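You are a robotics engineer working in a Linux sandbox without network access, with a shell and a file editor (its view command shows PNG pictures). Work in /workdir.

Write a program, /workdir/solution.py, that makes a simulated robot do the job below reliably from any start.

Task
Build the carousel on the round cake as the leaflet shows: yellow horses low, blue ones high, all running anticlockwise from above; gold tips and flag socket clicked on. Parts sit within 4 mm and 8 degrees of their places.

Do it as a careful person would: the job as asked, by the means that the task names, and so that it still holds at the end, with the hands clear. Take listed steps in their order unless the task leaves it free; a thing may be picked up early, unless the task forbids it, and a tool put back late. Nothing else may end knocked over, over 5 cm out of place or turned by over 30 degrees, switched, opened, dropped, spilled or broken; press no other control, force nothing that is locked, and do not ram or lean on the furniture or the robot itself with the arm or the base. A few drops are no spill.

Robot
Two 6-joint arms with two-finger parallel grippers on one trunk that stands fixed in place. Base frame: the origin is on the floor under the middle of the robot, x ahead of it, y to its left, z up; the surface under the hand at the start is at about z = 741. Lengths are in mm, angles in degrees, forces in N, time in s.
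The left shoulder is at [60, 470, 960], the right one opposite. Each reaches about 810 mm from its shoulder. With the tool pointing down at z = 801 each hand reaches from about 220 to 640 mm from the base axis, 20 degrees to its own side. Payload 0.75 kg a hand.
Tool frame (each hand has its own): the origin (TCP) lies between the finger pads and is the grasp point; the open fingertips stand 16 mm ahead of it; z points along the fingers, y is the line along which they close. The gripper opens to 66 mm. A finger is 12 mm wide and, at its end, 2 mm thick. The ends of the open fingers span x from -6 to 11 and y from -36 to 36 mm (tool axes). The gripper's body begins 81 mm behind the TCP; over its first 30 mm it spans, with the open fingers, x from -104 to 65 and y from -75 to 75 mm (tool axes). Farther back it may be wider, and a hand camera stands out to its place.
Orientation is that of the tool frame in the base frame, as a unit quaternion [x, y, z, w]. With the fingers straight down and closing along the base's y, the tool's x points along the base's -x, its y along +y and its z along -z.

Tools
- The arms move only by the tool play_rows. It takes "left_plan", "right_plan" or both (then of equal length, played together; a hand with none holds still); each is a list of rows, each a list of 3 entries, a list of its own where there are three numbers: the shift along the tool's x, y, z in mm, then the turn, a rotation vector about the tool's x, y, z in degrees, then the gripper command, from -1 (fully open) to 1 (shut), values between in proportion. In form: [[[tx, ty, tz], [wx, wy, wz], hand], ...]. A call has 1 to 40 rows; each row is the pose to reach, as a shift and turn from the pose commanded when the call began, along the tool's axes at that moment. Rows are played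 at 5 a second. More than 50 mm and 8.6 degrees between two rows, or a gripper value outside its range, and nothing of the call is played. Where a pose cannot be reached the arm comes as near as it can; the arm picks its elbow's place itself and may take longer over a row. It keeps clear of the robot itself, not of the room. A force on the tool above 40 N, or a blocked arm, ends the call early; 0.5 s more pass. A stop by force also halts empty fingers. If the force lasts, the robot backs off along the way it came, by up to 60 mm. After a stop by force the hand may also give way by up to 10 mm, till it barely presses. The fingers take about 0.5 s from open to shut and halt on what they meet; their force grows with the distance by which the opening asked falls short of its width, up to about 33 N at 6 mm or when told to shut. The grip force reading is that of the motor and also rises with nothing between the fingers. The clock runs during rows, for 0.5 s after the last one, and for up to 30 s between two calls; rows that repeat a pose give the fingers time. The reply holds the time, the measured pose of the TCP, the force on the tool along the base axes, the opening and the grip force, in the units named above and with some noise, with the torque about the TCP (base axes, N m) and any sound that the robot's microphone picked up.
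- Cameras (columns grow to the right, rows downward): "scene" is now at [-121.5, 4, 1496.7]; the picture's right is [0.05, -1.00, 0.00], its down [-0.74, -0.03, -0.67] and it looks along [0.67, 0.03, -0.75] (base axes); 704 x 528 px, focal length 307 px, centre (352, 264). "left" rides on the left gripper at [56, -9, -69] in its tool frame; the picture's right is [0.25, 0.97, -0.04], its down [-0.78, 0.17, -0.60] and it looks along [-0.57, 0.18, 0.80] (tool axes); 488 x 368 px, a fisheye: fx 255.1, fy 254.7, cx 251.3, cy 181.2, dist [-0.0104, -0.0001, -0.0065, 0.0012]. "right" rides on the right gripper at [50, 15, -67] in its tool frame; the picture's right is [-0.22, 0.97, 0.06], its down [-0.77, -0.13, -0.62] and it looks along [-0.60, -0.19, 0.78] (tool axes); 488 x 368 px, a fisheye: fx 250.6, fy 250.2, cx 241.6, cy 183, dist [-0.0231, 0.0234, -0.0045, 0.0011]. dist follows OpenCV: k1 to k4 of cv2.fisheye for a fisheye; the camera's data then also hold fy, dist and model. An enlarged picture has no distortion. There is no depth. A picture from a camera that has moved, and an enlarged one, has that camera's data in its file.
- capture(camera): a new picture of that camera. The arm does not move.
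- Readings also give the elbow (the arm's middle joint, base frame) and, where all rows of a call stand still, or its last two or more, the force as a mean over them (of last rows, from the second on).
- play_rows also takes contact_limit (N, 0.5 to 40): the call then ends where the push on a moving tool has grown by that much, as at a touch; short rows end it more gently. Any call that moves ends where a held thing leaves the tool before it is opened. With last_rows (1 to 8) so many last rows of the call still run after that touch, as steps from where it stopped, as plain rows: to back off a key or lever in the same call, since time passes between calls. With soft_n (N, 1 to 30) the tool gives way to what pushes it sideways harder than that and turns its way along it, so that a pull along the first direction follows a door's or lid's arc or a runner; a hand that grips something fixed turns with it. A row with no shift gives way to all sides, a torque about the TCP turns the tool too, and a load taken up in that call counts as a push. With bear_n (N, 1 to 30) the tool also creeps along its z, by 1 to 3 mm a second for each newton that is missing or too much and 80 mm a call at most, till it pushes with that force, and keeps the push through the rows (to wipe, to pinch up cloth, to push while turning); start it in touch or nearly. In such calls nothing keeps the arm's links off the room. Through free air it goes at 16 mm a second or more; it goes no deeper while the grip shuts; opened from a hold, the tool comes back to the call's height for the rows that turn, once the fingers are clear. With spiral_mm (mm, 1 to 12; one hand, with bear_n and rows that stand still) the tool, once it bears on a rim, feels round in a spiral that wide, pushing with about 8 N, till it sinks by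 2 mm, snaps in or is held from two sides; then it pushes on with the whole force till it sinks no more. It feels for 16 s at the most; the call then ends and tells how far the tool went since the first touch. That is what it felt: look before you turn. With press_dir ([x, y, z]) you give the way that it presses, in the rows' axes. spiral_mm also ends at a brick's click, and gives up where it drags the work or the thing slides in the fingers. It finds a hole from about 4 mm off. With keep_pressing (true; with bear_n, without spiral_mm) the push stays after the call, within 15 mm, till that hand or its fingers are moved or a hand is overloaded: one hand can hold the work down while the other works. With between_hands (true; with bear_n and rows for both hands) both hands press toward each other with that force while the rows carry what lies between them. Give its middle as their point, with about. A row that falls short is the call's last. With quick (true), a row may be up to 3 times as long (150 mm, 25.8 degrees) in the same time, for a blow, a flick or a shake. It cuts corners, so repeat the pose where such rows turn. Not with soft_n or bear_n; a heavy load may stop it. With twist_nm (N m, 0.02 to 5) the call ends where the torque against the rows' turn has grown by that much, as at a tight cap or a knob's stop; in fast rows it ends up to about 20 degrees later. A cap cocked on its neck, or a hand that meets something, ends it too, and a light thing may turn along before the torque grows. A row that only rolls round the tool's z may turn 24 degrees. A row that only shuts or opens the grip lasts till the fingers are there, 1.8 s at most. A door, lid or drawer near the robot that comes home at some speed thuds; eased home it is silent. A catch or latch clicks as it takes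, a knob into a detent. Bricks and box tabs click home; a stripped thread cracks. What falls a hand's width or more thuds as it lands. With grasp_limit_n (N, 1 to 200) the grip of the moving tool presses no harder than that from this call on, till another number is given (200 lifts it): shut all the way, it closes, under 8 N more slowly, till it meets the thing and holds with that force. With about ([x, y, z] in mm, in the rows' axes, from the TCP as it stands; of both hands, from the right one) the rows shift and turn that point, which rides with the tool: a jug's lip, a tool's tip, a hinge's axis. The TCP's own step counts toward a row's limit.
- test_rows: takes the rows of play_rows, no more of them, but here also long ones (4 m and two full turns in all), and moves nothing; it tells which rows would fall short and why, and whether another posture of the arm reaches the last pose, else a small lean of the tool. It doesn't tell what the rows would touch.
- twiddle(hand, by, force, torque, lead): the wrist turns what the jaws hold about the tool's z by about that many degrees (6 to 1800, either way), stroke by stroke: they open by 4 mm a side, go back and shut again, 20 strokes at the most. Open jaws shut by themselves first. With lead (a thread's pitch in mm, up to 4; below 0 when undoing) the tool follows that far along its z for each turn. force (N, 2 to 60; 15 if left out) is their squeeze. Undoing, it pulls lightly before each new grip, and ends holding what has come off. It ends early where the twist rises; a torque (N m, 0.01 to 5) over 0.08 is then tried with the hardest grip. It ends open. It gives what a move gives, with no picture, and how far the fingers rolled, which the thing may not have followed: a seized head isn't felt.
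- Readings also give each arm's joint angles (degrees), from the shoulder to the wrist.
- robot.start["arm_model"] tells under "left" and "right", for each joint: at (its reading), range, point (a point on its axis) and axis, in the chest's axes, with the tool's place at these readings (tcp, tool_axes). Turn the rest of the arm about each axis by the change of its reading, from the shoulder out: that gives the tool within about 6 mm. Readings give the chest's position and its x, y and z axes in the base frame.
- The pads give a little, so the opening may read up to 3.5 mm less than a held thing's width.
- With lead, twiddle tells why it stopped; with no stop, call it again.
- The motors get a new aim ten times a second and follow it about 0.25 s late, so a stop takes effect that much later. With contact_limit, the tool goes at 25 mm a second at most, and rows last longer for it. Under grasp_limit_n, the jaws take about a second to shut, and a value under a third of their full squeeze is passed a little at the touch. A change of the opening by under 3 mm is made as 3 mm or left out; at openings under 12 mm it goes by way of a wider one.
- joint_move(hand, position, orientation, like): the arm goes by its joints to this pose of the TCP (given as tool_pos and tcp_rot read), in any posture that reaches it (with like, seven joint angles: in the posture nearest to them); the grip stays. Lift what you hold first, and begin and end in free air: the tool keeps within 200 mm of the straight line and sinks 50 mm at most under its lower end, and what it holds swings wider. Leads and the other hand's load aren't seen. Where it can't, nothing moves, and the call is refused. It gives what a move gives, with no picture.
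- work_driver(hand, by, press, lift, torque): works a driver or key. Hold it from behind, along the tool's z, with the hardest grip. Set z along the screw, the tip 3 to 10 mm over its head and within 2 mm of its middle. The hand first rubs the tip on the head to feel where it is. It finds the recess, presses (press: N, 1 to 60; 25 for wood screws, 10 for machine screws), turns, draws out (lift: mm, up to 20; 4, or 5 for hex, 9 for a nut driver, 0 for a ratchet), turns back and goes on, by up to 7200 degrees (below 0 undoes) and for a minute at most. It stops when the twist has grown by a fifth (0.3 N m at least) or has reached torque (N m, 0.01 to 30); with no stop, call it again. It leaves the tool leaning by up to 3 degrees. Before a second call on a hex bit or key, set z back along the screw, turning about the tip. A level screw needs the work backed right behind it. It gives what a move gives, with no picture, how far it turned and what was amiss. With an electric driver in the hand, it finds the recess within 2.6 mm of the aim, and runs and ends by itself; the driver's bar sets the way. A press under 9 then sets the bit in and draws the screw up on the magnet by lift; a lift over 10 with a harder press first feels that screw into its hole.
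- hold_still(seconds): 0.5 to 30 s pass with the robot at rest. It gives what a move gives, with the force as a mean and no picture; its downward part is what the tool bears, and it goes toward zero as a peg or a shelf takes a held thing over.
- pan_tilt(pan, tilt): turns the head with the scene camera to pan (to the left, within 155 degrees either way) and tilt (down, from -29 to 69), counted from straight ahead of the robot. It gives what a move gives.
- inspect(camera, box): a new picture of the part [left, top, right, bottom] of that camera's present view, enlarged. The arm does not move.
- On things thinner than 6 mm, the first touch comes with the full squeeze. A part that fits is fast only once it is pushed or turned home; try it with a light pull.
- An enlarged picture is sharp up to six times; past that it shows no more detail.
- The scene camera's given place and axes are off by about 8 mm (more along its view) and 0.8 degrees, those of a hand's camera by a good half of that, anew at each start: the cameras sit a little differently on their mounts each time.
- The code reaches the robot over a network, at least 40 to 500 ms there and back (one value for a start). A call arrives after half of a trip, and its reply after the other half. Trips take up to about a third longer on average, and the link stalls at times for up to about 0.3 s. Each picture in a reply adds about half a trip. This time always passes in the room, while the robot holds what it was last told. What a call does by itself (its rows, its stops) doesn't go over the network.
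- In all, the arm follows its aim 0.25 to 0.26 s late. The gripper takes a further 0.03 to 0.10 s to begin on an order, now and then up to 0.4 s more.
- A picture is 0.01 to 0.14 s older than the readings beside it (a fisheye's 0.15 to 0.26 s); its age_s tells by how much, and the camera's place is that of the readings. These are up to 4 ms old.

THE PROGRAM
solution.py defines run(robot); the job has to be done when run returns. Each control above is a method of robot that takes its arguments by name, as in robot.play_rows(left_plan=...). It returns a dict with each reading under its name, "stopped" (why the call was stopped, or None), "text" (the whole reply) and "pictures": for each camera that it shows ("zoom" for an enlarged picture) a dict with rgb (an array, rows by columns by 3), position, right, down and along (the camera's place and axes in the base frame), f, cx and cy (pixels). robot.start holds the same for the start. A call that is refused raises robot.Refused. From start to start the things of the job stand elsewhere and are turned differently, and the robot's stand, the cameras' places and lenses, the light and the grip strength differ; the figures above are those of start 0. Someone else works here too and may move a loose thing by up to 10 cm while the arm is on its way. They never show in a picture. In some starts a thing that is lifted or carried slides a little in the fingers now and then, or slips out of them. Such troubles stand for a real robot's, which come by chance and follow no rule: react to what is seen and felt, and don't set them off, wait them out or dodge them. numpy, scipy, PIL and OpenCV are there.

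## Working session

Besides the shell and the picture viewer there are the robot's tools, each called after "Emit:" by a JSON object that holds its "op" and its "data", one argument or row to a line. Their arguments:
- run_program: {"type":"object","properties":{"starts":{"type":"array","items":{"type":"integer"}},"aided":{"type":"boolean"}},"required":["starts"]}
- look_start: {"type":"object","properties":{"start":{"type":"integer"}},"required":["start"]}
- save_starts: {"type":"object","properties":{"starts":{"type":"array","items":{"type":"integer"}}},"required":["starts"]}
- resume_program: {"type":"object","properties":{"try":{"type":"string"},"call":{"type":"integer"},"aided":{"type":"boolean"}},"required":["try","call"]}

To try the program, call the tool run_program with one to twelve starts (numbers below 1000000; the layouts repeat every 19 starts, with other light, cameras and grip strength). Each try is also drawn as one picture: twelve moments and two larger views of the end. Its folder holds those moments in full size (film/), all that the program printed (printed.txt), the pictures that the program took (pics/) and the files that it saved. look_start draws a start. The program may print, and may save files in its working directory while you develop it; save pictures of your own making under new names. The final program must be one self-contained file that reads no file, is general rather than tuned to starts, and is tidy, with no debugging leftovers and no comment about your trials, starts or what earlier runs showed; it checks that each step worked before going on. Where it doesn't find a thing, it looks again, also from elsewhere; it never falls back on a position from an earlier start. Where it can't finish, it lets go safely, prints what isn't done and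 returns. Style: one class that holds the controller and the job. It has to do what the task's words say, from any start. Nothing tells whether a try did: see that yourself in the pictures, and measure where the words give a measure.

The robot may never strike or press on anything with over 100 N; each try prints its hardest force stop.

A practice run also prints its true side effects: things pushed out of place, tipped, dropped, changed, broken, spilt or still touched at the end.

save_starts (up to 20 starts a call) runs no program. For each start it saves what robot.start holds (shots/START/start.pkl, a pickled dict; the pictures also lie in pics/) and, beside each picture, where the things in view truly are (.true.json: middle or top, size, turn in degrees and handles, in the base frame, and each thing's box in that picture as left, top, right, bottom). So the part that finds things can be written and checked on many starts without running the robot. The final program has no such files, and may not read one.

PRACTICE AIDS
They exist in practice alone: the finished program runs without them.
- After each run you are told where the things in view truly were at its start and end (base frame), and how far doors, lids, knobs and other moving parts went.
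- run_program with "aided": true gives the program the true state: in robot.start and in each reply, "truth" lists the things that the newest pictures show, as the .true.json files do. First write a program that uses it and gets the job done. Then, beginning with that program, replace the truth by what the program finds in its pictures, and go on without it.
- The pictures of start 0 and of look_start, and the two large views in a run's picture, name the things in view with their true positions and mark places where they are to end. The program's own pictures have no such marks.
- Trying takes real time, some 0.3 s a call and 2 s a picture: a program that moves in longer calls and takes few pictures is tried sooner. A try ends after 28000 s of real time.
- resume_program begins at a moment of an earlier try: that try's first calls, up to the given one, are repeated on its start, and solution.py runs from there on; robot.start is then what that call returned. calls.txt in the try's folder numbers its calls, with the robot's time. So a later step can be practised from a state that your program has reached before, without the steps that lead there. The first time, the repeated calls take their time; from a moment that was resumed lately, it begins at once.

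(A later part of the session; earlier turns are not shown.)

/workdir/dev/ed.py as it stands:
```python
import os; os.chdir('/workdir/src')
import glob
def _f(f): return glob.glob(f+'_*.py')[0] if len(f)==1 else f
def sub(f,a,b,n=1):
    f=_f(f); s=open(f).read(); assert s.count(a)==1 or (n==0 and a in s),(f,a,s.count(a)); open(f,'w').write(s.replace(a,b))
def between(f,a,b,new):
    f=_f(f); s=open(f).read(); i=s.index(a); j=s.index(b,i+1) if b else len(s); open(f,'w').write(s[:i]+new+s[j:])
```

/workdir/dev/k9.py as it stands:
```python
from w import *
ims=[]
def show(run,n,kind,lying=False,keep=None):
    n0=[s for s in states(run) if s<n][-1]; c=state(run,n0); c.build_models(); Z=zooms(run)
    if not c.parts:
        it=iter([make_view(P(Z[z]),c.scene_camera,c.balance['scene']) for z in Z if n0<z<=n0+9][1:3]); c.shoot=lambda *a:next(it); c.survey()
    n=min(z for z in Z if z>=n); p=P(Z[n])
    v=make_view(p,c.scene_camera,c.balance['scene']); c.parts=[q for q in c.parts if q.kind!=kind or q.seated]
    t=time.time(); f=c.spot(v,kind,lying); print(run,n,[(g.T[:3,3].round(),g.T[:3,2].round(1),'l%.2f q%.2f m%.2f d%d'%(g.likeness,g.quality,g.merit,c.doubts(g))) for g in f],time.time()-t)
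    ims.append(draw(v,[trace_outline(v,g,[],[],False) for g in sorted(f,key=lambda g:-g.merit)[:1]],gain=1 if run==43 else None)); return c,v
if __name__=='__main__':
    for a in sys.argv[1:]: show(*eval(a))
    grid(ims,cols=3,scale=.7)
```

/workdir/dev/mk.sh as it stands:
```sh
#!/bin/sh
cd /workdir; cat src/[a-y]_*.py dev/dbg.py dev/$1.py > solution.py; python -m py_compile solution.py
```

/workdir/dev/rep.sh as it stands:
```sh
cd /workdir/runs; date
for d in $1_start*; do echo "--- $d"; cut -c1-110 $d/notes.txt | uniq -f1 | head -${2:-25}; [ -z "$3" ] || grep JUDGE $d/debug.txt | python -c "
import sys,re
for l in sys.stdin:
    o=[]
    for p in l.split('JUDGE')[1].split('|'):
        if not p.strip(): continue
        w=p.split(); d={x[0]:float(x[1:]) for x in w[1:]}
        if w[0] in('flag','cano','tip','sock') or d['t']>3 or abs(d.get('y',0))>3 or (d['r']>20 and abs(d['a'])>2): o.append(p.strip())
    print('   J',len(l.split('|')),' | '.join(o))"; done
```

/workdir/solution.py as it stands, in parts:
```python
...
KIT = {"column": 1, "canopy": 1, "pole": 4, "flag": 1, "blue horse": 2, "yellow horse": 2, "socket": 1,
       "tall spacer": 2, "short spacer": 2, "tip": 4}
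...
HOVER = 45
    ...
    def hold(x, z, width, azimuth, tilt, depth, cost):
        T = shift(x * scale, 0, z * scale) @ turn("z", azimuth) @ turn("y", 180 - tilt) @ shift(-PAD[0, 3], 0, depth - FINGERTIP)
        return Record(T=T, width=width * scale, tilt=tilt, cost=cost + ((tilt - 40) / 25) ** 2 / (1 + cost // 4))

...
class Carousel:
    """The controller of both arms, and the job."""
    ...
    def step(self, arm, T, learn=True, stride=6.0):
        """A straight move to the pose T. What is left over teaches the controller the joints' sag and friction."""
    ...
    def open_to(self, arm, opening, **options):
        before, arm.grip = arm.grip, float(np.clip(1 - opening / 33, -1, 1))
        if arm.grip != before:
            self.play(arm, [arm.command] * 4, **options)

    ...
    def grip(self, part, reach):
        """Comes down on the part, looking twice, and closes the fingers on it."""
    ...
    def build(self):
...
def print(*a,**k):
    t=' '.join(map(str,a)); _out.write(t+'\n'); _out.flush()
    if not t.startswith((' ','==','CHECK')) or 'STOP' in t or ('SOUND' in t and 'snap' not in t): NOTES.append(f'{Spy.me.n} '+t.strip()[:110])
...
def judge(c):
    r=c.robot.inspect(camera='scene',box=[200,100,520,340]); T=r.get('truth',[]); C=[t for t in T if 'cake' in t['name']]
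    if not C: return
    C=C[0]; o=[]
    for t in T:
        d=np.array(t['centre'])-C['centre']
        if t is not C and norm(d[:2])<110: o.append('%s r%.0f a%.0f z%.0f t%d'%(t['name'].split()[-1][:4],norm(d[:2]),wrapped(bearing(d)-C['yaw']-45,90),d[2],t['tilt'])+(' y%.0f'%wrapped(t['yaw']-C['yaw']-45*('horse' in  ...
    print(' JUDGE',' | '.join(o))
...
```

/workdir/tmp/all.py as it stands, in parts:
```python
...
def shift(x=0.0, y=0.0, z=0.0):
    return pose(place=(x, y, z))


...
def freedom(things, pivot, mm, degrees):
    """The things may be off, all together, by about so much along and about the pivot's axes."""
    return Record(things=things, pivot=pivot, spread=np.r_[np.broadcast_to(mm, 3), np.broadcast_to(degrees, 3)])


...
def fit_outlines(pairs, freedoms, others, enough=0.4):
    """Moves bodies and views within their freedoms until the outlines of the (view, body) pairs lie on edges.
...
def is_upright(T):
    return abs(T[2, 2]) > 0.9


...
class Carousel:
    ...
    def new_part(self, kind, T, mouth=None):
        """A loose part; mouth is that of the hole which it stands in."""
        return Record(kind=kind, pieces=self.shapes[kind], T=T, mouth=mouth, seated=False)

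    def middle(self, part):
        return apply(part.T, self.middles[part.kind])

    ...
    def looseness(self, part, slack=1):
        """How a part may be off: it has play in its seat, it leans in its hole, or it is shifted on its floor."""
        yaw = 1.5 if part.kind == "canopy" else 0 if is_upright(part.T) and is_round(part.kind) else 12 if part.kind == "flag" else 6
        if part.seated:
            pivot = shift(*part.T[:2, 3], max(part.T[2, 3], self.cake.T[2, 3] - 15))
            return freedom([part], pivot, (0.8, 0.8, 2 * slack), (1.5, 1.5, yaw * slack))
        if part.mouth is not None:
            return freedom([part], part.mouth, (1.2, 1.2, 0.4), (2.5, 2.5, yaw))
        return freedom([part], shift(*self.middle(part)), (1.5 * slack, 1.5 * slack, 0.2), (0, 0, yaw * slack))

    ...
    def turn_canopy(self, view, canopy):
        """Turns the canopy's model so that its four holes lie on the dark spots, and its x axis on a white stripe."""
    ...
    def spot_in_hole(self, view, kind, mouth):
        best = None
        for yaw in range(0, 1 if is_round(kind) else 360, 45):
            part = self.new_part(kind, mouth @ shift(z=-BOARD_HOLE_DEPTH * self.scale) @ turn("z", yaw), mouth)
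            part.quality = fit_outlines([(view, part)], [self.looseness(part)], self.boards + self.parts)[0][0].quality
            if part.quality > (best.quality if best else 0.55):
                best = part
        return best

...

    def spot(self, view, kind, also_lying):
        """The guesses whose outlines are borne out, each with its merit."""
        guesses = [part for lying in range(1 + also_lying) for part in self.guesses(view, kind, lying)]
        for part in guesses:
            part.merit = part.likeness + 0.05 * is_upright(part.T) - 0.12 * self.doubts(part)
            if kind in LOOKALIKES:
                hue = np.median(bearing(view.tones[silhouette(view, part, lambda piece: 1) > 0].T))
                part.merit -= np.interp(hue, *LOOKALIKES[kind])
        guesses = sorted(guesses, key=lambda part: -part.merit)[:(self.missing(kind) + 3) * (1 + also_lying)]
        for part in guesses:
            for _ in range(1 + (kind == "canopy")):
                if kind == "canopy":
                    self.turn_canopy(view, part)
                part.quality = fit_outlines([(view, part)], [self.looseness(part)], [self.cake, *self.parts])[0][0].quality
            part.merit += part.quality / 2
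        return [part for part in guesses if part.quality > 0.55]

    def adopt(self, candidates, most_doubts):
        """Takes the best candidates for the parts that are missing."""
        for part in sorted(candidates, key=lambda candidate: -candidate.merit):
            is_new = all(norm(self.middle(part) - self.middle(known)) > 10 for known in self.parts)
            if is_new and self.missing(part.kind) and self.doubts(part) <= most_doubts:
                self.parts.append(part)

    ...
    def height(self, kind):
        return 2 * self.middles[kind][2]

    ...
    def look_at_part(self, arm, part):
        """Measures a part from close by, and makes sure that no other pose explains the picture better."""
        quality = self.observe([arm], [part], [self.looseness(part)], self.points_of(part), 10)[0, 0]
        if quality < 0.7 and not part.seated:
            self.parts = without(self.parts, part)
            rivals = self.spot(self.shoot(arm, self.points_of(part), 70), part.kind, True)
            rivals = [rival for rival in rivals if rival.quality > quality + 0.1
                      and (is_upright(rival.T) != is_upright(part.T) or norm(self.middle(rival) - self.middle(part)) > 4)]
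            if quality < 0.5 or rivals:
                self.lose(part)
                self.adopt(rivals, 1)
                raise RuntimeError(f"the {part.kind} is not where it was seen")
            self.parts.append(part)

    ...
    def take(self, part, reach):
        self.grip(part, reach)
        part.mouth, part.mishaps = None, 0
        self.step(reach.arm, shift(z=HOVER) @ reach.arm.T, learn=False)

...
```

View /workdir/tmp/a.png

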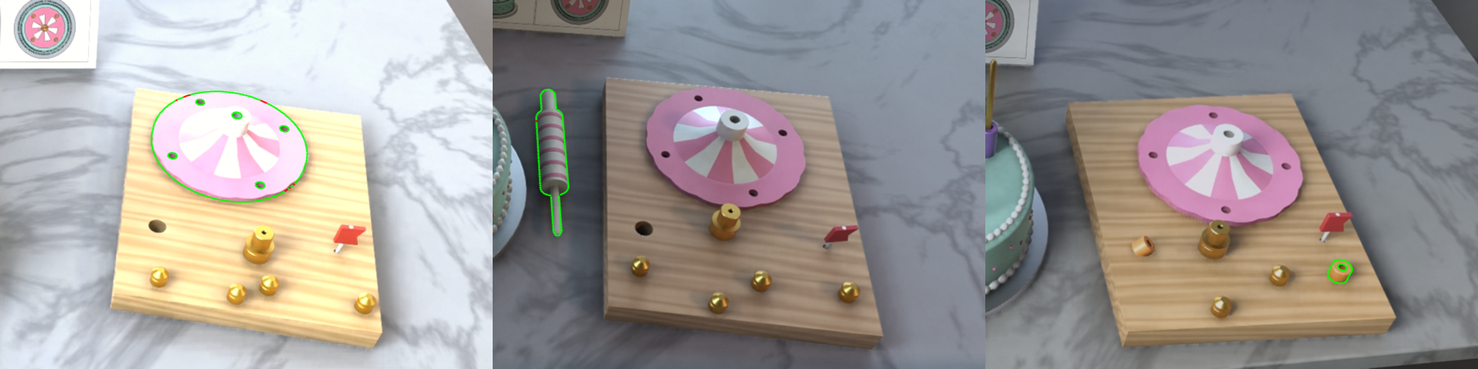

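```bash
cd /workdir/dev; cat > e1.py <<'E'
from ed import *
sub('o','''T=T, mouth=mouth, seated=False)''','''T=T, mouth=mouth, seated=False, askew=False)''')
sub('o','''        return freedom([part], shift(*self.middle(part)), (1.5 * slack''','''        if part.askew:
            return freedom([part], shift(*self.middle(part)), 2, slack * 100 / self.height(part.kind))
        return freedom([part], shift(*self.middle(part)), (1.5 * slack''')
sub('o','''it leans in its hole, or it is shifted on its floor.''','''it leans in its hole or on something, or it is shifted on its floor.''')
between('o','''        for part in guesses:
            for _ in range(1 + (kind == "canopy")):''','    def adopt','''        for part in list(guesses):
            self.bear_out(view, part, 1)
            if also_lying and 0.4 < part.quality < 0.85:
                tilted = Record(**{**vars(part), "askew": True})
                self.bear_out(view, tilted, 3)
                guesses += [tilted] * int(tilted.quality > max(part.quality + 0.12, 0.75))
        for part in guesses:
            part.merit += part.quality / 2 - 0.05 * part.askew
        return [part for part in guesses if part.quality > 0.55]

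''')
sub('o','''    def spot(self''','''    def bear_out(self, view, part, slack):
        for _ in range(1 + (part.kind == "canopy" or part.askew)):
            if part.kind == "canopy":
                self.turn_canopy(view, part)
            part.quality = fit_outlines([(view, part)], [self.looseness(part, slack)], [self.cake, *self.boards, *self.parts])[0][0].quality

    def spot(self''')
sub('o','''            part.quality = fit_outlines([(view, part)], [self.looseness(part)], self.boards + self.parts)[0][0].quality
''','''            self.bear_out(view, part, 1)
''')
sub('q','''(is_upright(rival.T) != is_upright(part.T) or''','''(rival.T[:3, 2] @ part.T[:3, 2] < 0.98 or''')
sub('q','''part.mouth, part.mishaps = None, 0''','''part.mouth, part.askew, part.mishaps = None, False, 0''')
E
python e1.py; sed -i "s/c=state(run,n0); c.build_models();/c=state(run,n0); c.build_models(); [setattr(p,'askew',False) for p in c.parts];/; s/\[:1\]\]/[:9] if g.askew or g.merit==max(h.merit for h in f)]/" k9.py; python k9.py "44,417,'short spacer',True" "44,418,'short spacer',True" "117,157,'column',True" | sed 's/array//g'
```

```text
44 417 [(([ 433., -406.,  758.]), ([0., 0., 1.]), 'l0.62 q0.99 m1.16 d0'), (([ 433., -406.,  758.]), ([0., 0., 1.]), 'l0.61 q0.99 m1.15 d0'), (([ 425., -409.,  766.]), ([0.7, 0.7, 0. ]), 'l0.64 q0.81 m1.05 d0'), (([ 425., -409.,  766.]), ([0.7, 0.7, 0. ]), 'l0.64 q0.84 m1.06 d0'), (([ 435., -400.,  766.]), ([-0.7, -0.7,  0. ]), 'l0.63 q0.86 m1.06 d0'), (([ 435., -400.,  766.]), ([-0.7, -0.7,  0. ]), 'l0.63 q0.84 m1.05 d0'), (([ 455., -229.,  766.]), ([ 0.5, -0.8,  0. ]), 'l0.43 q0.73 m0.80 d0'), (([ 462., -241.,  766.]), ([-0.4,  0.9,  0. ]), 'l0.48 q0.60 m0.66 d1'), (([ 461., -232.,  758.]), ([ 0.1, -0.6,  0.8]), 'l0.43 q0.81 m0.71 d1')] 0.6055035591125488
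44 418 [(([ 433., -406.,  758.]), ([0., 0., 1.]), 'l0.59 q0.97 m1.13 d0'), (([ 433., -406.,  758.]), ([0., 0., 1.]), 'l0.59 q0.97 m1.12 d0'), (([ 438., -410.,  766.]), ([-0.8,  0.6,  0. ]), 'l0.61 q0.79 m1.00 d0'), (([ 425., -409.,  766.]), ([0.7, 0.7, 0. ]), 'l0.61 q0.83 m1.02 d0'), (([ 426., -402.,  766.]), ([ 0.8, -0.6,  0. ]), 'l0.60 q0.95 m1.08 d0'), (([ 435., -400.,  766.]), ([-0.7, -0.7,  0. ]), 'l0.60 q0.81 m1.00 d0'), (([ 457., -229.,  766.]), ([ 0.3, -0.9,  0. ]), 'l0.42 q0.76 m0.80 d0'), (([ 462., -241.,  766.]), ([-0.4,  0.9,  0. ]), 'l0.48 q0.60 m0.66 d1')] 0.9391627311706543
117 157 [(([ 556., -146.,  760.]), ([-1. ,  0.1,  0. ]), 'l0.73 q0.99 m1.23 d0'), (([ 402., -133.,  760.]), ([ 1. , -0.1,  0. ]), 'l0.71 q0.66 m1.04 d0')] 0.5856733322143555
```

View /workdir/tmp/a.png

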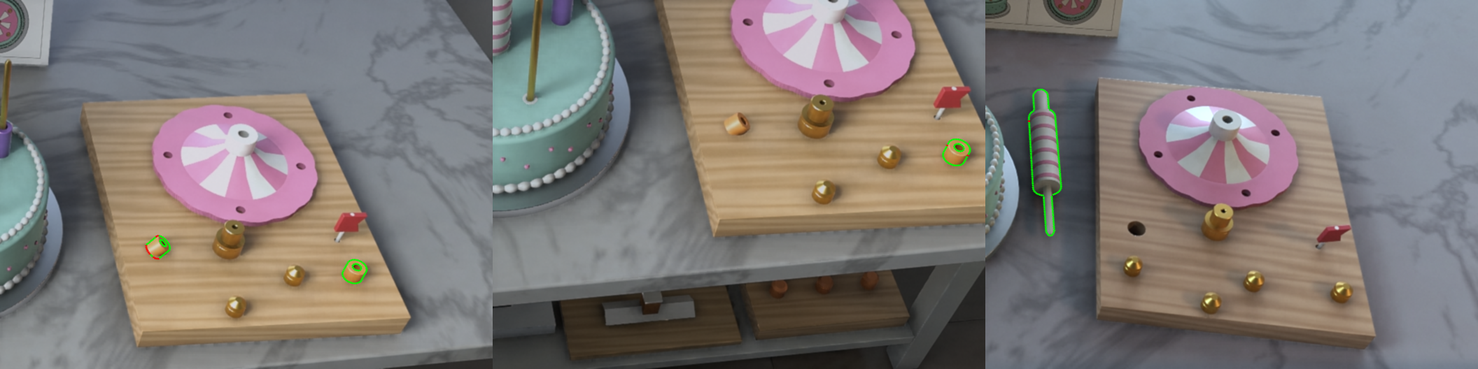

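```bash
cd /workdir/dev; grep -h -i "slipped\|left the tool" ../runs/*/notes.txt | cut -c1-80 | head; grep -l -i "slipped\|left the tool" ../runs/*/notes.txt; cat > xd.py <<'E'
DROPS=set(KIT)
def _take(c,part,reach):
    c.grip(part,reach); arm=reach.arm
    part.mouth, part.askew, part.mishaps = None, False, 0
    if part.kind in DROPS:
        DROPS.remove(part.kind); print('DROP',part.kind)
        c.step(arm, shift(z=40) @ arm.T, learn=False)
        c.open_to(arm,arm.hold.width+5); c.open_to(arm,0)
    c.step(arm, shift(z=HOVER) @ arm.T, learn=False)
Carousel.take=_take
def experiment(c):
    c.build(); judge(c); print('DONE',sum(bool(s.part) for s in c.seats),c.reply['t'])
E
sh mk.sh xd; python -c "import ast;ast.parse(open('/workdir/solution.py').read())"
```

```text
122 STOP 122 stopped in row 8 (right hand): the held thing left the tool; the co
122 column: stopped in row 8 (right hand): the held thing left the tool; the com
541 STOP 541 stopped in row 10 (right hand): the held thing left the tool; the c
541 yellow horse: the yellow horse slipped out of the fingers
../runs/031_start117/notes.txt
../runs/031_start43/notes.txt
```

Emit:
{"op": "run_program", "data": {
  "starts": [50,51,52,44],
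  "aided": true
}}

```text
start 50: the program ran to its end; ended at 2252 s after 1249 calls; force stops 0; side effects: none; picture: runs/032_start50/film.png
truly, at the start (base frame, mm): round mint cake middle [427.0, 48.0, 774.0], turned 159.0 degrees; striped column middle [448.0, -208.0, 833.0], turned 169.0 degrees; carousel pole middle [515.0, 481.0, 814.0], turned -83.0 degrees; short spacer middle [467.0, 415.0, 766.0], turned -162.0 degrees; sugar horse middle [393.0, 305.0, 782.0], turned 177.0 degrees; carousel pole middle [521.0, 420.0, 814.0], turned -104.0 degrees; tall spacer middle [442.0, 457.0, 776.0], turned 17.0 degrees; sugar horse middle [313.0, 293.0, 782.0], turned -20.0 degrees; carousel pole middle [529.0, 363.0, 814.0], turned -83.0 degrees; short spacer middle [450.0, 330.0, 766.0], turned 28.0 degrees; sugar horse middle [369.0, 411.0, 782.0], turned -50.0 degrees; carousel pole middle [536.0, 304.0, 814.0], turned -83.0 degrees; tall spacer middle [460.0, 275.0, 776.0], turned 1.0 degrees; sugar horse middle [312.0, 415.0, 782.0], turned 98.0 degrees; carousel canopy middle [563.0, -273.0, 781.0], turned 124.0 degrees; sugar flag middle [436.0, -380.0, 767.0], turned -81.0 degrees
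truly, at the end (base frame, mm): round mint cake middle [427.0, 48.0, 774.0], turned 159.0 degrees; striped column middle [427.0, 48.0, 867.0], turned -99.0 degrees; carousel pole middle [369.0, 22.0, 847.0], turned -167.0 degrees; short spacer middle [486.0, 73.0, 815.0], turned -111.0 degrees; sugar horse middle [368.0, 23.0, 845.0], turned -70.0 degrees; tall spacer middle [401.0, 107.0, 825.0], turned -158.0 degrees; sugar horse middle [452.0, -11.0, 865.0], turned 23.0 degrees; carousel pole middle [452.0, -11.0, 847.0], turned -119.0 degrees; short spacer middle [368.0, 21.0, 815.0], turned 83.0 degrees; sugar horse middle [487.0, 73.0, 845.0], turned 114.0 degrees; carousel pole middle [401.0, 107.0, 847.0], turned -101.0 degrees; tall spacer middle [452.0, -11.0, 825.0], turned -55.0 degrees; sugar horse middle [402.0, 107.0, 865.0], turned -159.0 degrees; carousel canopy middle [427.0, 48.0, 925.0], turned -111.0 degrees; sugar flag middle [426.0, 44.0, 991.0], turned -111.0 degrees; pole tip middle [369.0, 22.0, 921.0], turned -40.0 degrees
40 notes

start 51: the program ran to its end; ended at 2041 s after 1274 calls; force stops 0; side effects: none; picture: runs/032_start51/film.png
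truly, at the start (base frame, mm): round mint cake middle [443.0, -8.0, 776.0], turned -65.0 degrees; striped column middle [429.0, -189.0, 836.0], turned -40.0 degrees; carousel pole middle [576.0, 396.0, 817.0], turned -82.0 degrees; short spacer middle [466.0, 346.0, 769.0], turned -172.0 degrees; sugar horse middle [349.0, 431.0, 785.0], turned -40.0 degrees; carousel pole middle [553.0, 340.0, 817.0], turned -151.0 degrees; tall spacer middle [509.0, 406.0, 779.0], turned -48.0 degrees; sugar horse middle [300.0, 315.0, 785.0], turned 116.0 degrees; carousel pole middle [539.0, 278.0, 817.0], turned -107.0 degrees; short spacer middle [477.0, 311.0, 769.0], turned -141.0 degrees; sugar horse middle [442.0, 394.0, 785.0], turned -142.0 degrees; carousel pole middle [517.0, 224.0, 817.0], turned -74.0 degrees; tall spacer middle [430.0, 231.0, 779.0], turned 62.0 degrees; sugar horse middle [382.0, 308.0, 785.0], turned -178.0 degrees; carousel canopy middle [521.0, -288.0, 784.0], turned -59.0 degrees; sugar flag middle [409.0, -360.0, 770.0], turned -79.0 degrees
truly, at the end (base frame, mm): round mint cake middle [443.0, -7.0, 776.0], turned -65.0 degrees; striped column middle [443.0, -7.0, 870.0], turned -6.0 degrees; carousel pole middle [467.0, 53.0, 851.0], turned -100.0 degrees; short spacer middle [381.0, 14.0, 818.0], turned 137.0 degrees; sugar horse middle [385.0, 398.0, 792.0], turned -53.0 degrees; carousel pole middle [505.0, -30.0, 851.0], turned 80.0 degrees; tall spacer middle [421.0, -69.0, 828.0], turned 9.0 degrees; sugar horse middle [300.0, 315.0, 785.0], turned 116.0 degrees; carousel pole middle [382.0, 14.0, 851.0], turned 142.0 degrees; short spacer middle [504.0, -30.0, 818.0], turned -123.0 degrees; sugar horse middle [504.0, -29.0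, 848.0], turned 70.0 degrees; carousel pole middle [421.0, -69.0, 851.0], turned -122.0 degrees; tall spacer middle [466.0, 53.0, 828.0], turned -59.0 degrees; sugar horse middle [382.0, 308.0, 785.0], turned -178.0 degrees; carousel canopy middle [521.0, -288.0, 784.0], turned -59.0 degrees; sugar flag middle [409.0, -360.0, 770.0], turned -79.0 degrees
78 notes

start 52: the program ran to its end; ended at 2113 s after 1267 calls; force stops 0; side effects: none; picture: runs/032_start52/film.png
truly, at the start (base frame, mm): round mint cake middle [450.0, 7.0, 776.0], turned 168.0 degrees; striped column middle [435.0, -228.0, 833.0], turned 63.0 degrees; carousel pole middle [504.0, 442.0, 815.0], turned -82.0 degrees; short spacer middle [370.0, -328.0, 769.0], turned 5.0 degrees; sugar horse middle [315.0, 328.0, 784.0], turned 102.0 degrees; carousel pole middle [533.0, 393.0, 815.0], turned -60.0 degrees; tall spacer middle [417.0, 404.0, 778.0], turned 164.0 degrees; sugar horse middle [389.0, 208.0, 784.0], turned 93.0 degrees; carousel pole middle [560.0, 343.0, 815.0], turned -55.0 degrees; short spacer middle [335.0, -370.0, 769.0], turned 177.0 degrees; sugar horse middle [394.0, 344.0, 784.0], turned -41.0 degrees; carousel pole middle [589.0, 294.0, 815.0], turned -82.0 degrees; tall spacer middle [527.0, 242.0, 778.0], turned -31.0 degrees; sugar horse middle [472.0, 239.0, 784.0], turned -128.0 degrees; carousel canopy middle [530.0, -324.0, 783.0], turned 102.0 degrees; sugar flag middle [411.0, -392.0, 770.0], turned -102.0 degrees
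truly, at the end (base frame, mm): round mint cake middle [450.0, 7.0, 776.0], turned 168.0 degrees; striped column middle [450.0, 7.0, 866.0], turned 61.0 degrees; carousel pole middle [415.0, 58.0, 847.0], turned -109.0 degrees; short spacer middle [397.0, -28.0, 816.0], turned -83.0 degrees; sugar horse middle [503.0, 40.0, 845.0], turned 123.0 degrees; carousel pole middle [397.0, -28.0, 847.0], turned -135.0 degrees; tall spacer middle [415.0, 58.0, 825.0], turned 151.0 degrees; sugar horse middle [484.0, -46.0, 864.0], turned 34.0 degrees; carousel pole middle [485.0, -46.0, 847.0], turned -94.0 degrees; short spacer middle [502.0, 41.0, 816.0], turned 169.0 degrees; sugar horse middle [397.0, -28.0, 845.0], turned -56.0 degrees; carousel pole middle [502.0, 40.0, 847.0], turned 173.0 degrees; tall spacer middle [484.0, -45.0, 825.0], turned -87.0 degrees; sugar horse middle [415.0, 58.0, 864.0], turned -146.0 degrees; carousel canopy middle [450.0, 7.0, 922.0], turned 78.0 degrees; sugar flag middle [450.0, 3.0, 986.0], turned -100.0 degrees
39 notes

start 44: the program ran to its end; ended at 2968 s after 1464 calls; force stops 0; side effects: carousel canopy on the floor; picture: runs/032_start44/film.png
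truly, at the start (base frame, mm): round mint cake middle [506.0, -32.0, 772.0], turned -109.0 degrees; striped column middle [460.0, -233.0, 831.0], turned 167.0 degrees; short spacer middle [399.0, -224.0, 764.0], turned 27.0 degrees; sugar horse middle [456.0, 281.0, 780.0], turned 37.0 degrees; carousel pole middle [613.0, 363.0, 812.0], turned -108.0 degrees; tall spacer middle [537.0, 431.0, 774.0], turned -175.0 degrees; sugar horse middle [370.0, 381.0, 780.0], turned -110.0 degrees; carousel pole middle [618.0, 305.0, 812.0], turned -85.0 degrees; short spacer middle [430.0, -402.0, 764.0], turned -85.0 degrees; sugar horse middle [379.0, 277.0, 780.0], turned -76.0 degrees; carousel pole middle [624.0, 246.0, 812.0], turned -106.0 degrees; tall spacer middle [538.0, 249.0, 774.0], turned -39.0 degrees; sugar horse middle [452.0, 398.0, 780.0], turned 166.0 degrees; carousel canopy middle [566.0, -323.0, 779.0], turned 39.0 degrees; sugar flag middle [472.0, -403.0, 765.0], turned -86.0 degrees; pole tip middle [540.0, 373.0, 766.0], turned -61.0 degrees
truly, at the end (base frame, mm): round mint cake middle [506.0, -32.0, 772.0], turned -109.0 degrees; striped column middle [507.0, -32.0, 864.0], turned -119.0 degrees; carousel pole middle [535.0, -89.0, 845.0], turned 175.0 degrees; short spacer middle [564.0, -4.0, 813.0], turned -45.0 degrees; sugar horse middle [564.0, -4.0, 842.0], turned 117.0 degrees; carousel pole middle [564.0, -4.0, 845.0], turned -164.0 degrees; tall spacer middle [478.0, 25.0, 822.0], turned 41.0 degrees; sugar horse middle [535.0, -90.0, 862.0], turned 27.0 degrees; carousel pole middle [477.0, 26.0, 845.0], turned -164.0 degrees; short spacer middle [449.0, -61.0, 813.0], turned -160.0 degrees; sugar horse middle [449.0, -61.0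, 842.0], turned -64.0 degrees; carousel pole middle [450.0, -61.0, 845.0], turned -142.0 degrees; tall spacer middle [535.0, -90.0, 822.0], turned 48.0 degrees; sugar horse middle [478.0, 26.0, 862.0], turned -154.0 degrees; carousel canopy middle [339.0, 27.0, 14.0], turned 86.0 degrees; sugar flag middle [472.0, -403.0, 765.0], turned -86.0 degrees
47 notes
```

```bash
cd /workdir/dev; sh rep.sh 032 80 1 | grep -v "slipped\|play$\|CHECK" | cut -c1-100
```

```text
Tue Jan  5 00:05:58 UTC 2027
--- 032_start44
121 DROP column
205 DROP pole
410 DROP tall spacer
419 spot tall spacer [546. 246. 758.] up 1.0 like 0.85 q 1.00 merit 1.40
497 DROP short spacer
506 spot short spacer [ 400. -230.  758.] up 1.0 like 0.53 q 0.96 merit 1.06
532 SOUND 532 heard: thud
632 DROP yellow horse
641 spot yellow horse [385. 275. 758.] up 1.0 like 0.75 q 0.95 merit 1.27
728 DROP blue horse
737 spot blue horse [379. 377. 758.] up 1.0 like 0.78 q 1.00 merit 1.33
883 DROP canopy
902 spot canopy [ 569. -329.  758.] up 1.0 like 0.62 q 1.00 merit 1.17
984 canopy: the canopy stuck on its way down
991 SOUND 991 heard: thud
991 STOP 991 stopped in row 21 (right hand): the held thing left the tool; the commanded pose is now
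1073 search canopy missing 1 cpu 9.4
1073 canopy: no canopy was found
1151 search canopy missing 1 cpu 9.4
1151 canopy: no canopy was found
1229 search canopy missing 1 cpu 9.4
1229 canopy: no canopy was found
1307 search canopy missing 1 cpu 9.3
1307 canopy: no canopy was found
1385 search canopy missing 1 cpu 9.2
1385 canopy: no canopy was found
1463 search canopy missing 1 cpu 9.3
1463 canopy: no canopy was found
1463 Giving up: the canopy could not be fitted.
1463 Not done: a canopy is not fitted; a tip is not fitted; a tip is not fitted; a tip is not fitted
1464 DONE 13 2966.5
   J 13 
--- 032_start50
121 DROP column
178 DROP pole
396 DROP tall spacer
405 spot tall spacer [460. 270. 761.] up 1.0 like 0.84 q 1.00 merit 1.39
452 DROP short spacer
461 spot short spacer [466. 407. 761.] up 1.0 like 0.78 q 1.00 merit 1.33
587 DROP yellow horse
596 spot yellow horse [371. 404. 761.] up 1.0 like 0.79 q 0.97 merit 1.33
687 DROP blue horse
696 spot blue horse [316. 287. 761.] up 1.0 like 0.74 q 1.00 merit 1.29
817 DROP canopy
836 spot canopy [ 557. -279.  761.] up 1.0 like 0.65 q 0.98 merit 1.19
874 canopy: the canopy stuck on its way down
941 DROP tip
950 spot tip [ 377. -334.  761.] up 1.0 like 0.79 q 0.89 merit 1.28
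1124 DROP socket
1133 spot socket [ 424. -273.  761.] up 1.0 like 0.84 q 1.00 merit 1.39
1187 DROP flag
1248 The carousel is built.
1249 DONE 20 2251.5
   J 15 hors r64 a-1 z71 t0 y-4 | cano r0 a-24 z151 t0 y0 | flag r4 a-38 z217 t5 y0
--- 032_start51
121 DROP column
182 DROP pole
383 DROP short spacer
392 spot short spacer [474. 309. 765.] up 1.0 like 0.81 q 0.97 merit 1.35
429 short spacer: the right arm found no free way
455 short spacer: the short spacer stuck on its way down
504 lose short spacer [ 553. -394.  765.] survey
504 spot short spacer [ 545. -400.  765.] up 1.0 like 0.77 q 1.00 merit 1.32
552 DROP tall spacer
561 spot tall spacer [507. 403. 765.] up 1.0 like 0.86 q 1.00 merit 1.41
706 DROP yellow horse
715 spot yellow horse [382. 423. 771.] up 0.0 like 0.76 q 0.96 merit 1.24
719 lose yellow horse [382. 423. 771.] look_at_part
719 yellow horse: the yellow horse is not where it was seen
737 spot yellow horse [382. 423. 771.] up 0.0 like 0.73 q 0.96 merit 1.09
737 search yellow horse missing 0 cpu 3.7
740 lose yellow horse [382. 423. 771.] look_at_part
740 spot yellow horse [383. 396. 765.] up 1.0 like 0.63 q 0.72 merit 1.04
740 yellow horse: the yellow horse is not where it was seen
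745 lose yellow horse [383. 396. 765.] survey
758 search yellow horse missing 1 cpu 3.8
794 search yellow horse missing 1 cpu 3.7
864 spot yellow horse [393. 397. 765.] up 1.0 like 0.56 q 0.63 merit 0.92
866 search yellow horse missing 0 cpu 6.2
870 lose yellow horse [393. 397. 765.] look_at_part
870 yellow horse: the yellow horse is not where it was seen
896 spot yellow horse [393. 396. 765.] up 1.0 like 0.55 q 0.64 merit 0.80
898 search yellow horse missing 0 cpu 6.7
902 lose yellow horse [393. 396. 765.] look_at_part
902 yellow horse: the yellow horse is not where it was seen
953 spot yellow horse [401. 585. 739.] up 1.0 like 0.72 q 0.84 merit 1.19
955 search yellow horse missing 0 cpu 11.8
959 lose yellow horse [401. 585. 739.] look_at_part
959 spot yellow horse [404. 379. 771.] up 0.0 like 0.67 q 0.59 merit 0.97
959 yellow horse: the yellow horse is not where it was seen
964 lose yellow horse [404. 379. 771.] survey
1009 spot yellow horse [410. 628. 739.] up 1.0 like 0.70 q 0.85 merit 1.18
1011 search yellow horse missing 0 cpu 11.8
1015 lose yellow horse [410. 628. 739.] look_at_part
1015 yellow horse: the yellow horse is not where it was seen
1065 spot yellow horse [400. 578. 739.] up 1.0 like 0.73 q 0.77 merit 1.04
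1067 search yellow horse missing 0 cpu 12.0
1071 lose yellow horse [400. 578. 739.] look_at_part
1071 spot yellow horse [365. 378. 771.] up 0.0 like 0.58 q 0.57 merit 0.87
1071 yellow horse: the yellow horse is not where it was seen
1076 lose yellow horse [365. 378. 771.] survey
1143 spot yellow horse [382. 423. 771.] up 0.0 like 0.73 q 0.96 merit 0.97
1143 search yellow horse missing 0 cpu 15.4
1147 lose yellow horse [382. 423. 771.] look_at_part
1147 yellow horse: the yellow horse is not where it was seen
1173 spot yellow horse [389. 387. 765.] up 1.0 like 0.78 q 0.82 merit 1.24
1175 search yellow horse missing 0 cpu 6.7
1179 lose yellow horse [389. 387. 765.] look_at_part
1179 spot yellow horse [379. 403. 764.] up 1.0 like 0.67 q 0.77 merit 1.11
1179 yellow horse: the yellow horse is not where it was seen
1184 lose yellow horse [379. 403. 764.] survey
1233 spot yellow horse [373. 436. 761.] up 0.9 like 0.79 q 0.89 merit 1.23
1235 search yellow horse missing 0 cpu 13.1
1239 lose yellow horse [373. 436. 761.] look_at_part
1239 yellow horse: the yellow horse is not where it was seen
1265 spot yellow horse [389. 390. 764.] up 1.0 like 0.80 q 0.83 merit 1.14
1267 search yellow horse missing 0 cpu 6.6
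1271 lose yellow horse [389. 390. 764.] look_at_part
1271 yellow horse: the yellow horse is not where it was seen
1271 Giving up: the yellow horse could not be fitted.
1273 Not done: a yellow horse is not fitted; a blue horse is not fitted; a blue horse is not fitted;
1274 DONE 10 2040.6
   J 10 
--- 032_start52
121 DROP column
183 DROP pole
394 DROP tall spacer
403 spot tall spacer [535. 240. 763.] up 1.0 like 0.86 q 1.00 merit 1.41
481 DROP short spacer
490 spot short spacer [ 337. -375.  763.] up 1.0 like 0.62 q 0.95 merit 1.14
653 DROP yellow horse
662 spot yellow horse [322. 327. 763.] up 1.0 like 0.81 q 0.97 merit 1.34
753 DROP blue horse
762 spot blue horse [394. 207. 763.] up 1.0 like 0.73 q 1.00 merit 1.28
883 DROP canopy
902 spot canopy [ 532. -327.  763.] up 1.0 like 0.68 q 0.99 merit 1.23
960 DROP tip
969 spot tip [ 368. -299.  763.] up 1.0 like 0.78 q 1.00 merit 1.30
1140 DROP socket
1149 spot socket [ 402. -302.  763.] up 1.0 like 0.84 q 1.00 merit 1.39
1213 DROP flag
1266 The carousel is built.
1267 DONE 20 2112.8
   J 15 cano r0 a-33 z146 t0 y0 | flag r4 a-33 z210 t5 y2
```

```bash
cd /workdir/dev; for s in 44 50 52; do echo "-- $s"; awk '/^== .* canopy/{n++} n==2' ../runs/032_start$s/debug.txt | grep -v rev | head -22 | cut -c1-150 | sed '/CHECKPOINT/q'; done; cat pl.py sf.py
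```

```text
-- 44
== 902 canopy right cost 1.6 tilt 44 at [ 569. -329.  758.] cpu 1.0
  p 905 [ 568.7 -330.   758.1] [ 0.1  0.3  0.8  0.1 -0.1 -0. ] [0.95]
  p 909 [ 568.6 -329.9  758.1] [ 0.1  0.2  0.6  0.1 -0.3  0. ] [0.89]
 took 913 26.6 [ 1.4 -0.7  0.3 -0.1 -0.5  0.4] [0.85]
  j 918 [-1.5  1.6 14.1] [0.6 0.7] [0.9 0.8 0.7 0.  0.9 1. ] [ 1.1 -0.5  0.7 -0.  -0.4  0.3]
  j 923 [ 0.1 -0.6  3.7] [0.3 0.6] [0.9 0.8 0.7 0.  0.9 1. ] [ 1.1 -0.5  0.6 -0.1 -0.5  0.3]
  j 927 [ 0.   0.  -5.9] [0.  0.3] [0.8 0.7 0.8 0.  0.8 1. ] [ 1.2 -0.5  0.7 -0.1 -0.5  0.3]
  j 931 [ -0.4   0.2 -30.5] [-0.3 -0.2] [0.9 0.8 0.8 0.  1.  1. ] [ 1.3 -0.6  0.4 -0.  -0.6  0.4]
  j 936 [  0.7  -0.1 -41.6] [-3.7  1.9] [0.9 0.9 0.8 0.  1.  1. ] [ 1.3 -0.7  0.2  1.9 -3.5 -1. ]
  j 940 [  0.9  -1.9 -33.6] [-1.5  1. ] [0.8 0.9 0.7 0.  1.  1. ] [ 1.  -0.4  0.5  2.9 -4.9 -1.4]
  j 946 [  0.1   0.  -40.8] [-3.1  1.4] [0.8 0.9 0.6 0.  1.  1. ] [ 1.1 -0.3  0.8  4.4 -7.7 -2.3]
  j 950 [  0.5  -0.4 -29.9] [-1.5 -1.9] [0.8 0.8 0.7 0.  1.  1. ] [ 0.9 -0.5  1.1  2.9 -9.2 -1.8]
  j 956 [ -0.2   0.8 -40.8] [-3.5  1.6] [0.8 0.9 0.5 0.  0.9 1. ] [  0.9  -0.4   1.1   4.5 -11.9  -3. ]
  j 960 [ -0.5  -0.3 -32.3] [ 2.  -3.1] [0.8 0.8 0.8 0.  1.  1. ] [  0.6  -0.5   1.7  -0.7 -10.1  -4. ]
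  j 965 [ -0.5  -0.5 -40.9] [0.4 3.8] [0.7 0.9 0.5 0.  0.9 1. ] [ 0.8 -0.5  1.   0.4 -8.7 -8.9]
  j 969 [  0.4  -0.8 -34.1] [-0.6 -2. ] [0.8 0.8 0.7 0.  1.  1. ] [ 0.3 -0.2  1.7 -1.4 -9.5 -8. ]
  j 974 [ -0.7  -2.1 -42.1] [0.3 4.2] [0.7 0.9 0.6 0.  0.9 1. ] [  0.6  -0.5   1.    1.3  -8.2 -11.3]
  j 978 [ -1.9   0.4 -35.2] [-0.1 -1.2] [0.7 0.8 0.7 0.  1.  1. ] [  0.1  -0.2   1.9  -0.   -8.6 -10.3]
  j 983 [ -2.3  -1.1 -42.9] [0.6 4.6] [0.7 0.9 0.7 0.  0.9 1. ] [  0.    0.    0.4   3.3  -7.1 -13.4]
canopy: the canopy stuck on its way down
 took 987 29.3 [  0.3  -0.    1.9   6.4  -4.9 -17.5] [0.72]
  SOUND 991 heard: thud
-- 50
== 836 canopy right cost 1.6 tilt 44 at [ 557. -279.  761.] cpu 1.1
  p 839 [ 557.7 -279.1  761.1] [-0.5 -0.1  0.3  0.   0.1 -0. ] [0.98]
  p 843 [ 557.6 -279.1  761.1] [-0.5 -0.   0.6 -0.   0.  -0. ] [0.87]
 took 849 25.9 [ 0.  -0.6  0.7 -0.4 -0.4  0.1] [0.72]
  j 854 [-0.2 -1.2  7.5] [1.2 1. ] [1.  0.7 0.9 0.  0.9 1. ] [ 0.2 -0.8  0.7 -0.5 -0.3  0.1]
  j 860 [-0.   0.4  4.9] [1.  0.4] [1.  0.7 0.9 0.  0.9 1. ] [ 0.2 -0.8  0.8 -0.5 -0.4  0.1]
  j 864 [ 0.1  0.9 -7.4] [0.7 0. ] [1.  0.8 0.9 0.  1.  1. ] [ 0.2 -0.8  0.8 -0.5 -0.4  0.1]
  j 868 [  0.3  -0.6 -30.9] [0.2 0. ] [1.  0.8 0.9 0.  1.  1. ] [ 0.2 -0.8  0.8 -0.5 -0.4  0.1]
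  j 873 [  1.1  -1.  -42.4] [-0.8  0.5] [0.9 0.9 0.9 0.  1.  1. ] [ 0.2 -0.8  0.8 -0.2  0.3 -0.2]
canopy: the canopy stuck on its way down
 took 875 25.9 [ 0.1 -1.8  0.   0.7 -0.5  0.1] [0.92]
 took 889 25.9 [ 0.2 -1.   0.4  0.5 -1.5  0.6] [0.5]
  j 894 [-2.5  1.9 15.5] [ 0.8 -0.4] [1.  0.7 0.9 0.  1.  1. ] [ 0.2 -1.   0.4  0.1 -1.6  0.4]
  j 902 [-1.7 -0.2  4.8] [0.6 0.4] [1.  0.7 0.9 0.  1.  1. ] [ 0.2 -0.8  0.4  0.2 -1.5  0.4]
  j 907 [-0.6  0.2  5.7] [0.5 0.2] [0.9 0.7 0.9 0.  1.  1. ] [ 0.2 -0.8  0.2  0.2 -1.6  0.3]
  j 911 [ 1.2 -0.5 -5.9] [0.4 0.1] [1.  0.8 0.9 0.  1.  1. ] [ 0.2 -0.8  0.4  0.2 -1.6  0.3]
  j 915 [  0.2  -0.2 -31.6] [ 0.1 -0.2] [0.9 0.8 0.9 0.  1.  1. ] [ 0.3 -0.8  0.3  0.2 -1.6  0.3]
  j 920 [  1.1   1.  -43.3] [-0.4 -2.7] [0.9 0.8 0.9 0.  1.  1. ] [ 0.5 -1.2  0.1  0.1 -4.   0.2]
  end 925 [-0.5 -0.6 -0.7  0.4  1.1  0.4] [0.9 0.9] ([428.0, 47.0, 925.0], 0, -111.0, [903.0, 946.0])
CHECKPOINT canopy 925 1666.6
-- 52
== 902 canopy right cost 1.5 tilt 38 at [ 532. -327.  763.] cpu 1.1
  p 905 [ 532.1 -327.2  762.7] [-0.   0.2  0.1 -0.   0.1  0. ] [1.]
  p 909 [ 532.1 -327.6  762.7] [-0.   0.4  0.1  0.1  0.2  0. ] [0.99]
 took 913 25.7 [-2.6 -0.5  2.2  1.1  0.2  1.7] [0.88]
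  j 918 [-2.   1.3 12.2] [ 0.2 -0.3] [0.9 0.8 0.9 0.  1.  1. ] [-0.1 -1.1  3.7  2.3 -0.1  3.6]
  j 926 [ 0.3 -0.5  3.2] [0.1 0.1] [0.9 0.9 1.  0.  1.  1. ] [ 0.1 -1.1  4.   2.8 -0.1  4.2]
  j 930 [ 0.1  0.5 -5.6] [-0.  -0.3] [0.9 0.9 0.9 0.  1.  1. ] [ 0.2 -1.1  4.   2.8 -0.2  4.2]
  j 934 [  2.1  -0.6 -27.9] [ 0.3 -0.5] [0.9 0.9 0.9 0.  1.  1. ] [-0.  -1.1  4.   2.8 -0.1  4.3]
  j 939 [  2.6  -0.9 -45.7] [ 0.4 -0.3] [0.9 0.9 1.  0.  1.  1. ] [ 0.2 -1.3  4.2  2.8 -0.2  4.3]
  end 944 [-1.6  0.4 -0.3  0.3  0.6  0.1] [0.9 0.9] ([449.0, 7.0, 922.0], 0, 78.0, [901.0, 943.0])
CHECKPOINT canopy 944 1588.8
from w import *
L=load(sys.argv[1]); a,b=int(sys.argv[2]),int(sys.argv[3])
for t,k in L:
    if t=='play' and a<=k['n']<=b: print(k['n'],k['h'][0],k['by'],tool_pose(k['h'],k['q'])[:3,3].round(1),(k['q']-k['cmd'][-1]-sag(k['h'],k['q'])).round(1),k['w'],k['F'], *( [k['q'].round()] if len(sys.argv)>4 else []))
# show fits: sf.py run from to [scale]
from w import *
ims=[]; sel=eval(sys.argv[2])
for k in fits(sys.argv[1],sel):
    if 1:
        vs,pairs,fr,ot,kw=refit(k); tr=fit_outlines(pairs,fr,ot,**kw)[0]; print(k['n'],[(getattr(t.body,'kind','?'),t.count,round(float(t.quality),2)) for t in tr])
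        for v in vs:
            im=np.ascontiguousarray(upright(v,draw(v,tr))); im=cv2.resize(im,(488,488*im.shape[0]//im.shape[1])); cv2.putText(im,str(k['n']),(5,20),0,.7,(255,0,255),2); ims.append(im)
grid(ims,cols=int(sys.argv[4]) if len(sys.argv)>4 else 4,scale=float(sys.argv[3]) if len(sys.argv)>3 else .6)
```

```bash
cd /workdir/dev; python pl.py 44 927 991 q; python pl.py 50 868 876; grep -E "^ *(rev|end).* pole|^  rev column" ../runs/032_start44/debug.txt | head -12;  python sf.py 44 "[931,936,983]" 1.0 3
```

```text
928 r step [504.9 -38.3 968.8] [ 0.4 -0.  -0.4 -0.2 -0.1  0.2] 26.6 [4.8, 7.4, 2.1] [ 53.  36.  64. -35.  54.  63.]
932 r step [505.2 -38.5 966.1] [ 0.3  0.  -0.7  0.2  0.  -0.2] 26.6 [3.5, 7.5, 1.7] [ 52.  36.  64. -34.  53.  62.]
933 r step [505.1 -37.3 956.7] [-0.3 -0.9 -0.7 -0.1 -0.3 -0.7] 26.8 [1.5, 1.3, 4.4] [ 53.  36.  66. -36.  51.  64.]
937 r step [507.1 -40.7 965.5] [ 0.   0.7  1.2 -0.1 -0.9  0.1] 27.1 [0.1, 0.2, -7.2] [ 51.  35.  64. -29.  53.  59.]
941 r step [506.9 -40.4 962.9] [ 0.2  1.1 -0.7  0.1  0.1  0. ] 27.1 [10.5, 14.0, -1.1] [ 50.  35.  65. -25.  51.  55.]
942 r step [505.9 -39.7 962.8] [-0.4  1.2 -0.8  0.4  0.1 -0.5] 27.1 [7.3, 7.3, -1.9] [ 50.  35.  65. -26.  51.  55.]
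943 r step [507.  -39.  958.8] [-0.1 -0.8 -1.2  0.4  0.2 -1.1] 27.3 [1.4, 1.4, 6.4] [ 50.  35.  66. -26.  50.  56.]
947 r step [507.1 -40.  970.8] [ 0.2  0.7  0.7  0.1 -0.4 -0.2] 27.1 [-1.9, -0.7, -7.3] [ 49.  35.  63. -21.  52.  52.]
951 r step [504.6 -37.5 966.8] [-0.3 -0.8  0.6  0.1 -0.1 -0.3] 27.1 [-10.3, -13.8, -3.7] [ 50.  37.  58. -22.  58.  55.]
952 r step [506.1 -38.1 966.6] [ 0.2 -0.8  0.5 -0.  -0.   0.2] 27.1 [-11.0, -11.8, -3.9] [ 50.  37.  58. -21.  58.  54.]
953 r step [506.3 -37.  958.2] [-0.3 -1.  -0.7 -0.2  0.  -0.3] 27.3 [2.7, 1.5, 5.2] [ 50.  38.  59. -22.  56.  56.]
957 r step [507.8 -39.9 969.6] [ 0.2 -0.5  0.5 -0.1 -0.   0.2] 26.6 [-9.8, -10.2, -4.8] [ 48.  38.  56. -17.  60.  52.]
961 r step [506.3 -36.4 966.7] [-0.4 -0.6  0.2  0.4  0.  -0.7] 26.2 [-7.3, -11.2, -2.2] [ 50.  40.  53. -22.  63.  55.]
962 r step [508.1 -36.9 958.4] [-0.1 -0.8 -1.  -0.   0.1 -0.5] 27.1 [1.7, 2.4, 5.7] [ 50.  40.  55. -23.  61.  56.]
966 r step [507.9 -39.9 966.5] [ 0.2  1.3 -0.9  0.3  0.2 -0.5] 26.6 [12.1, 16.1, 1.1] [ 50.  38.  57. -23.  60.  61.]
970 r step [505.3 -36.  964.8] [-0.4 -0.7  0.7 -0.  -0.4  0.1] 26.4 [-11.5, -14.8, -4.8] [ 51.  40.  54. -23.  63.  60.]
971 r step [506.6 -36.1 957. ] [ 0.1 -0.9 -0.4 -0.4 -0.4 -0.3] 27.3 [2.7, 3.7, 5.0] [ 51.  40.  56. -24.  61.  62.]
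975 r step [504.2 -37.6 965.3] [ 0.2  1.2 -0.6 -0.1  0.4 -0.4] 26.8 [12.8, 16.0, 0.3] [ 50.  37.  59. -23.  58.  64.]
979 r step [502.7 -37.5 965.4] [-0.5 -0.6  0.4  0.3 -0.2 -0.1] 26.6 [-8.5, -10.3, -2.2] [ 51.  38.  58. -23.  59.  64.]
980 r step [502.8 -37.  956.2] [-0.3 -0.8 -0.5 -0.4 -0.3 -0.2] 28.2 [-3.0, -5.7, 3.1] [ 51.  38.  60. -25.  57.  65.]
984 r step [504.7 -38.5 956.7] [ 0.5  0.1 -1.  -0.5  0.  -0.3] 29.3 [5.1, 6.2, 3.7] [ 50.  35.  67. -25.  49.  70.]
988 r step [ 503.5  -37.5 1011.3] [-0.1  0.9  0.7 -0.1 -0.2 -0. ] 29.3 [0.5, 0.2, -7.2] [ 50.  33.  59. -22.  57.  64.]
989 l glide [ 242.2  470.9 1120.4] [-0.2  0.1 -0.4  0.  -0.3  0.4] 66.0 [3.9, -0.7, 4.6] [  0. -36. 110.   0. 100.   0.]
869 r step [425.3  43.9 979.4] [-0.3  0.8 -0.5 -0.4  0.   0.7] 25.9 [12.5, 11.6, -1.5]
870 r step [426.5  43.7 972.6] [ 0.5 -0.9 -0.7 -0.5 -0.1  0.6] 25.9 [0.9, 2.1, 5.1]
874 r step [426.   45.7 967.9] [ 0.4 -1.1 -0.8  0.3  0.1  0.1] 25.9 [0.9, 2.1, 6.5]
876 r step [ 425.4   45.7 1025.8] [ 0.2  1.   0.4  0.1 -0.  -0.1] 25.9 [0.2, 1.6, -7.3]
  rev column [ 0.5 -0.3 -0.  -0.1 -0.2  0. ] [1. 1. 1.]
  rev pole [-0.3 -0.4  1.1 -0.1 -0.2 -0. ] [0.  0.7 1. ]
  rev pole [-0.2 -1.   0.1 -0.7  0.3  0. ] [1. 0. 1.]
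  rev pole [ 0.5 -0.4 -1.1 -0.  -0.3 -0. ] [0.8 0.8 1. ]
  rev pole [ 0.4  0.6  0.1 -0.1 -0.5  0. ] [1.  0.9 1. ]
  rev column [-0.2 -0.5 -0.  -0.2  0.1  0. ] [0.7 1.  1. ]
  rev pole [-0.  -0.5 -1.  -0.2 -0.5 -0. ] [0.7 0.8 1. ]
  rev pole [-0.1 -0.5  0.4 -0.4 -0.3 -0. ] [0.6 0.8 1. ]
  rev pole [ 1.3 -0.8 -0.1 -0.2 -0.8 -0. ] [0.9 1.  1. ]
  rev pole [ 0.8  0.2 -0.1 -0.1 -0.8  0. ] [0.5 1.  0.9]
  rev column [ 0.1 -0.7  0.2 -0.1  0.1  0. ] [1.  0.9 1. ]
  rev pole [ 0.7 -0.   0.4  0.1 -0.2 -0. ] [0.6 0.8 1. ]
931 [('canopy', 412, 0.87), ('canopy', 327, 0.83), ('canopy', 252, 0.79), ('column', 0, 0.0), ('column', 136, 0.99), ('column', 57, 0.99)]
936 [('canopy', 402, 0.85), ('canopy', 337, 0.88), ('canopy', 244, 0.77), ('column', 0, 0.0), ('column', 84, 0.99), ('column', 40, 1.0)]
983 [('canopy', 364, 0.73), ('canopy', 340, 0.91), ('canopy', 262, 0.73), ('column', 0, 0.0), ('column', 84, 0.91), ('column', 41, 0.98)]
```

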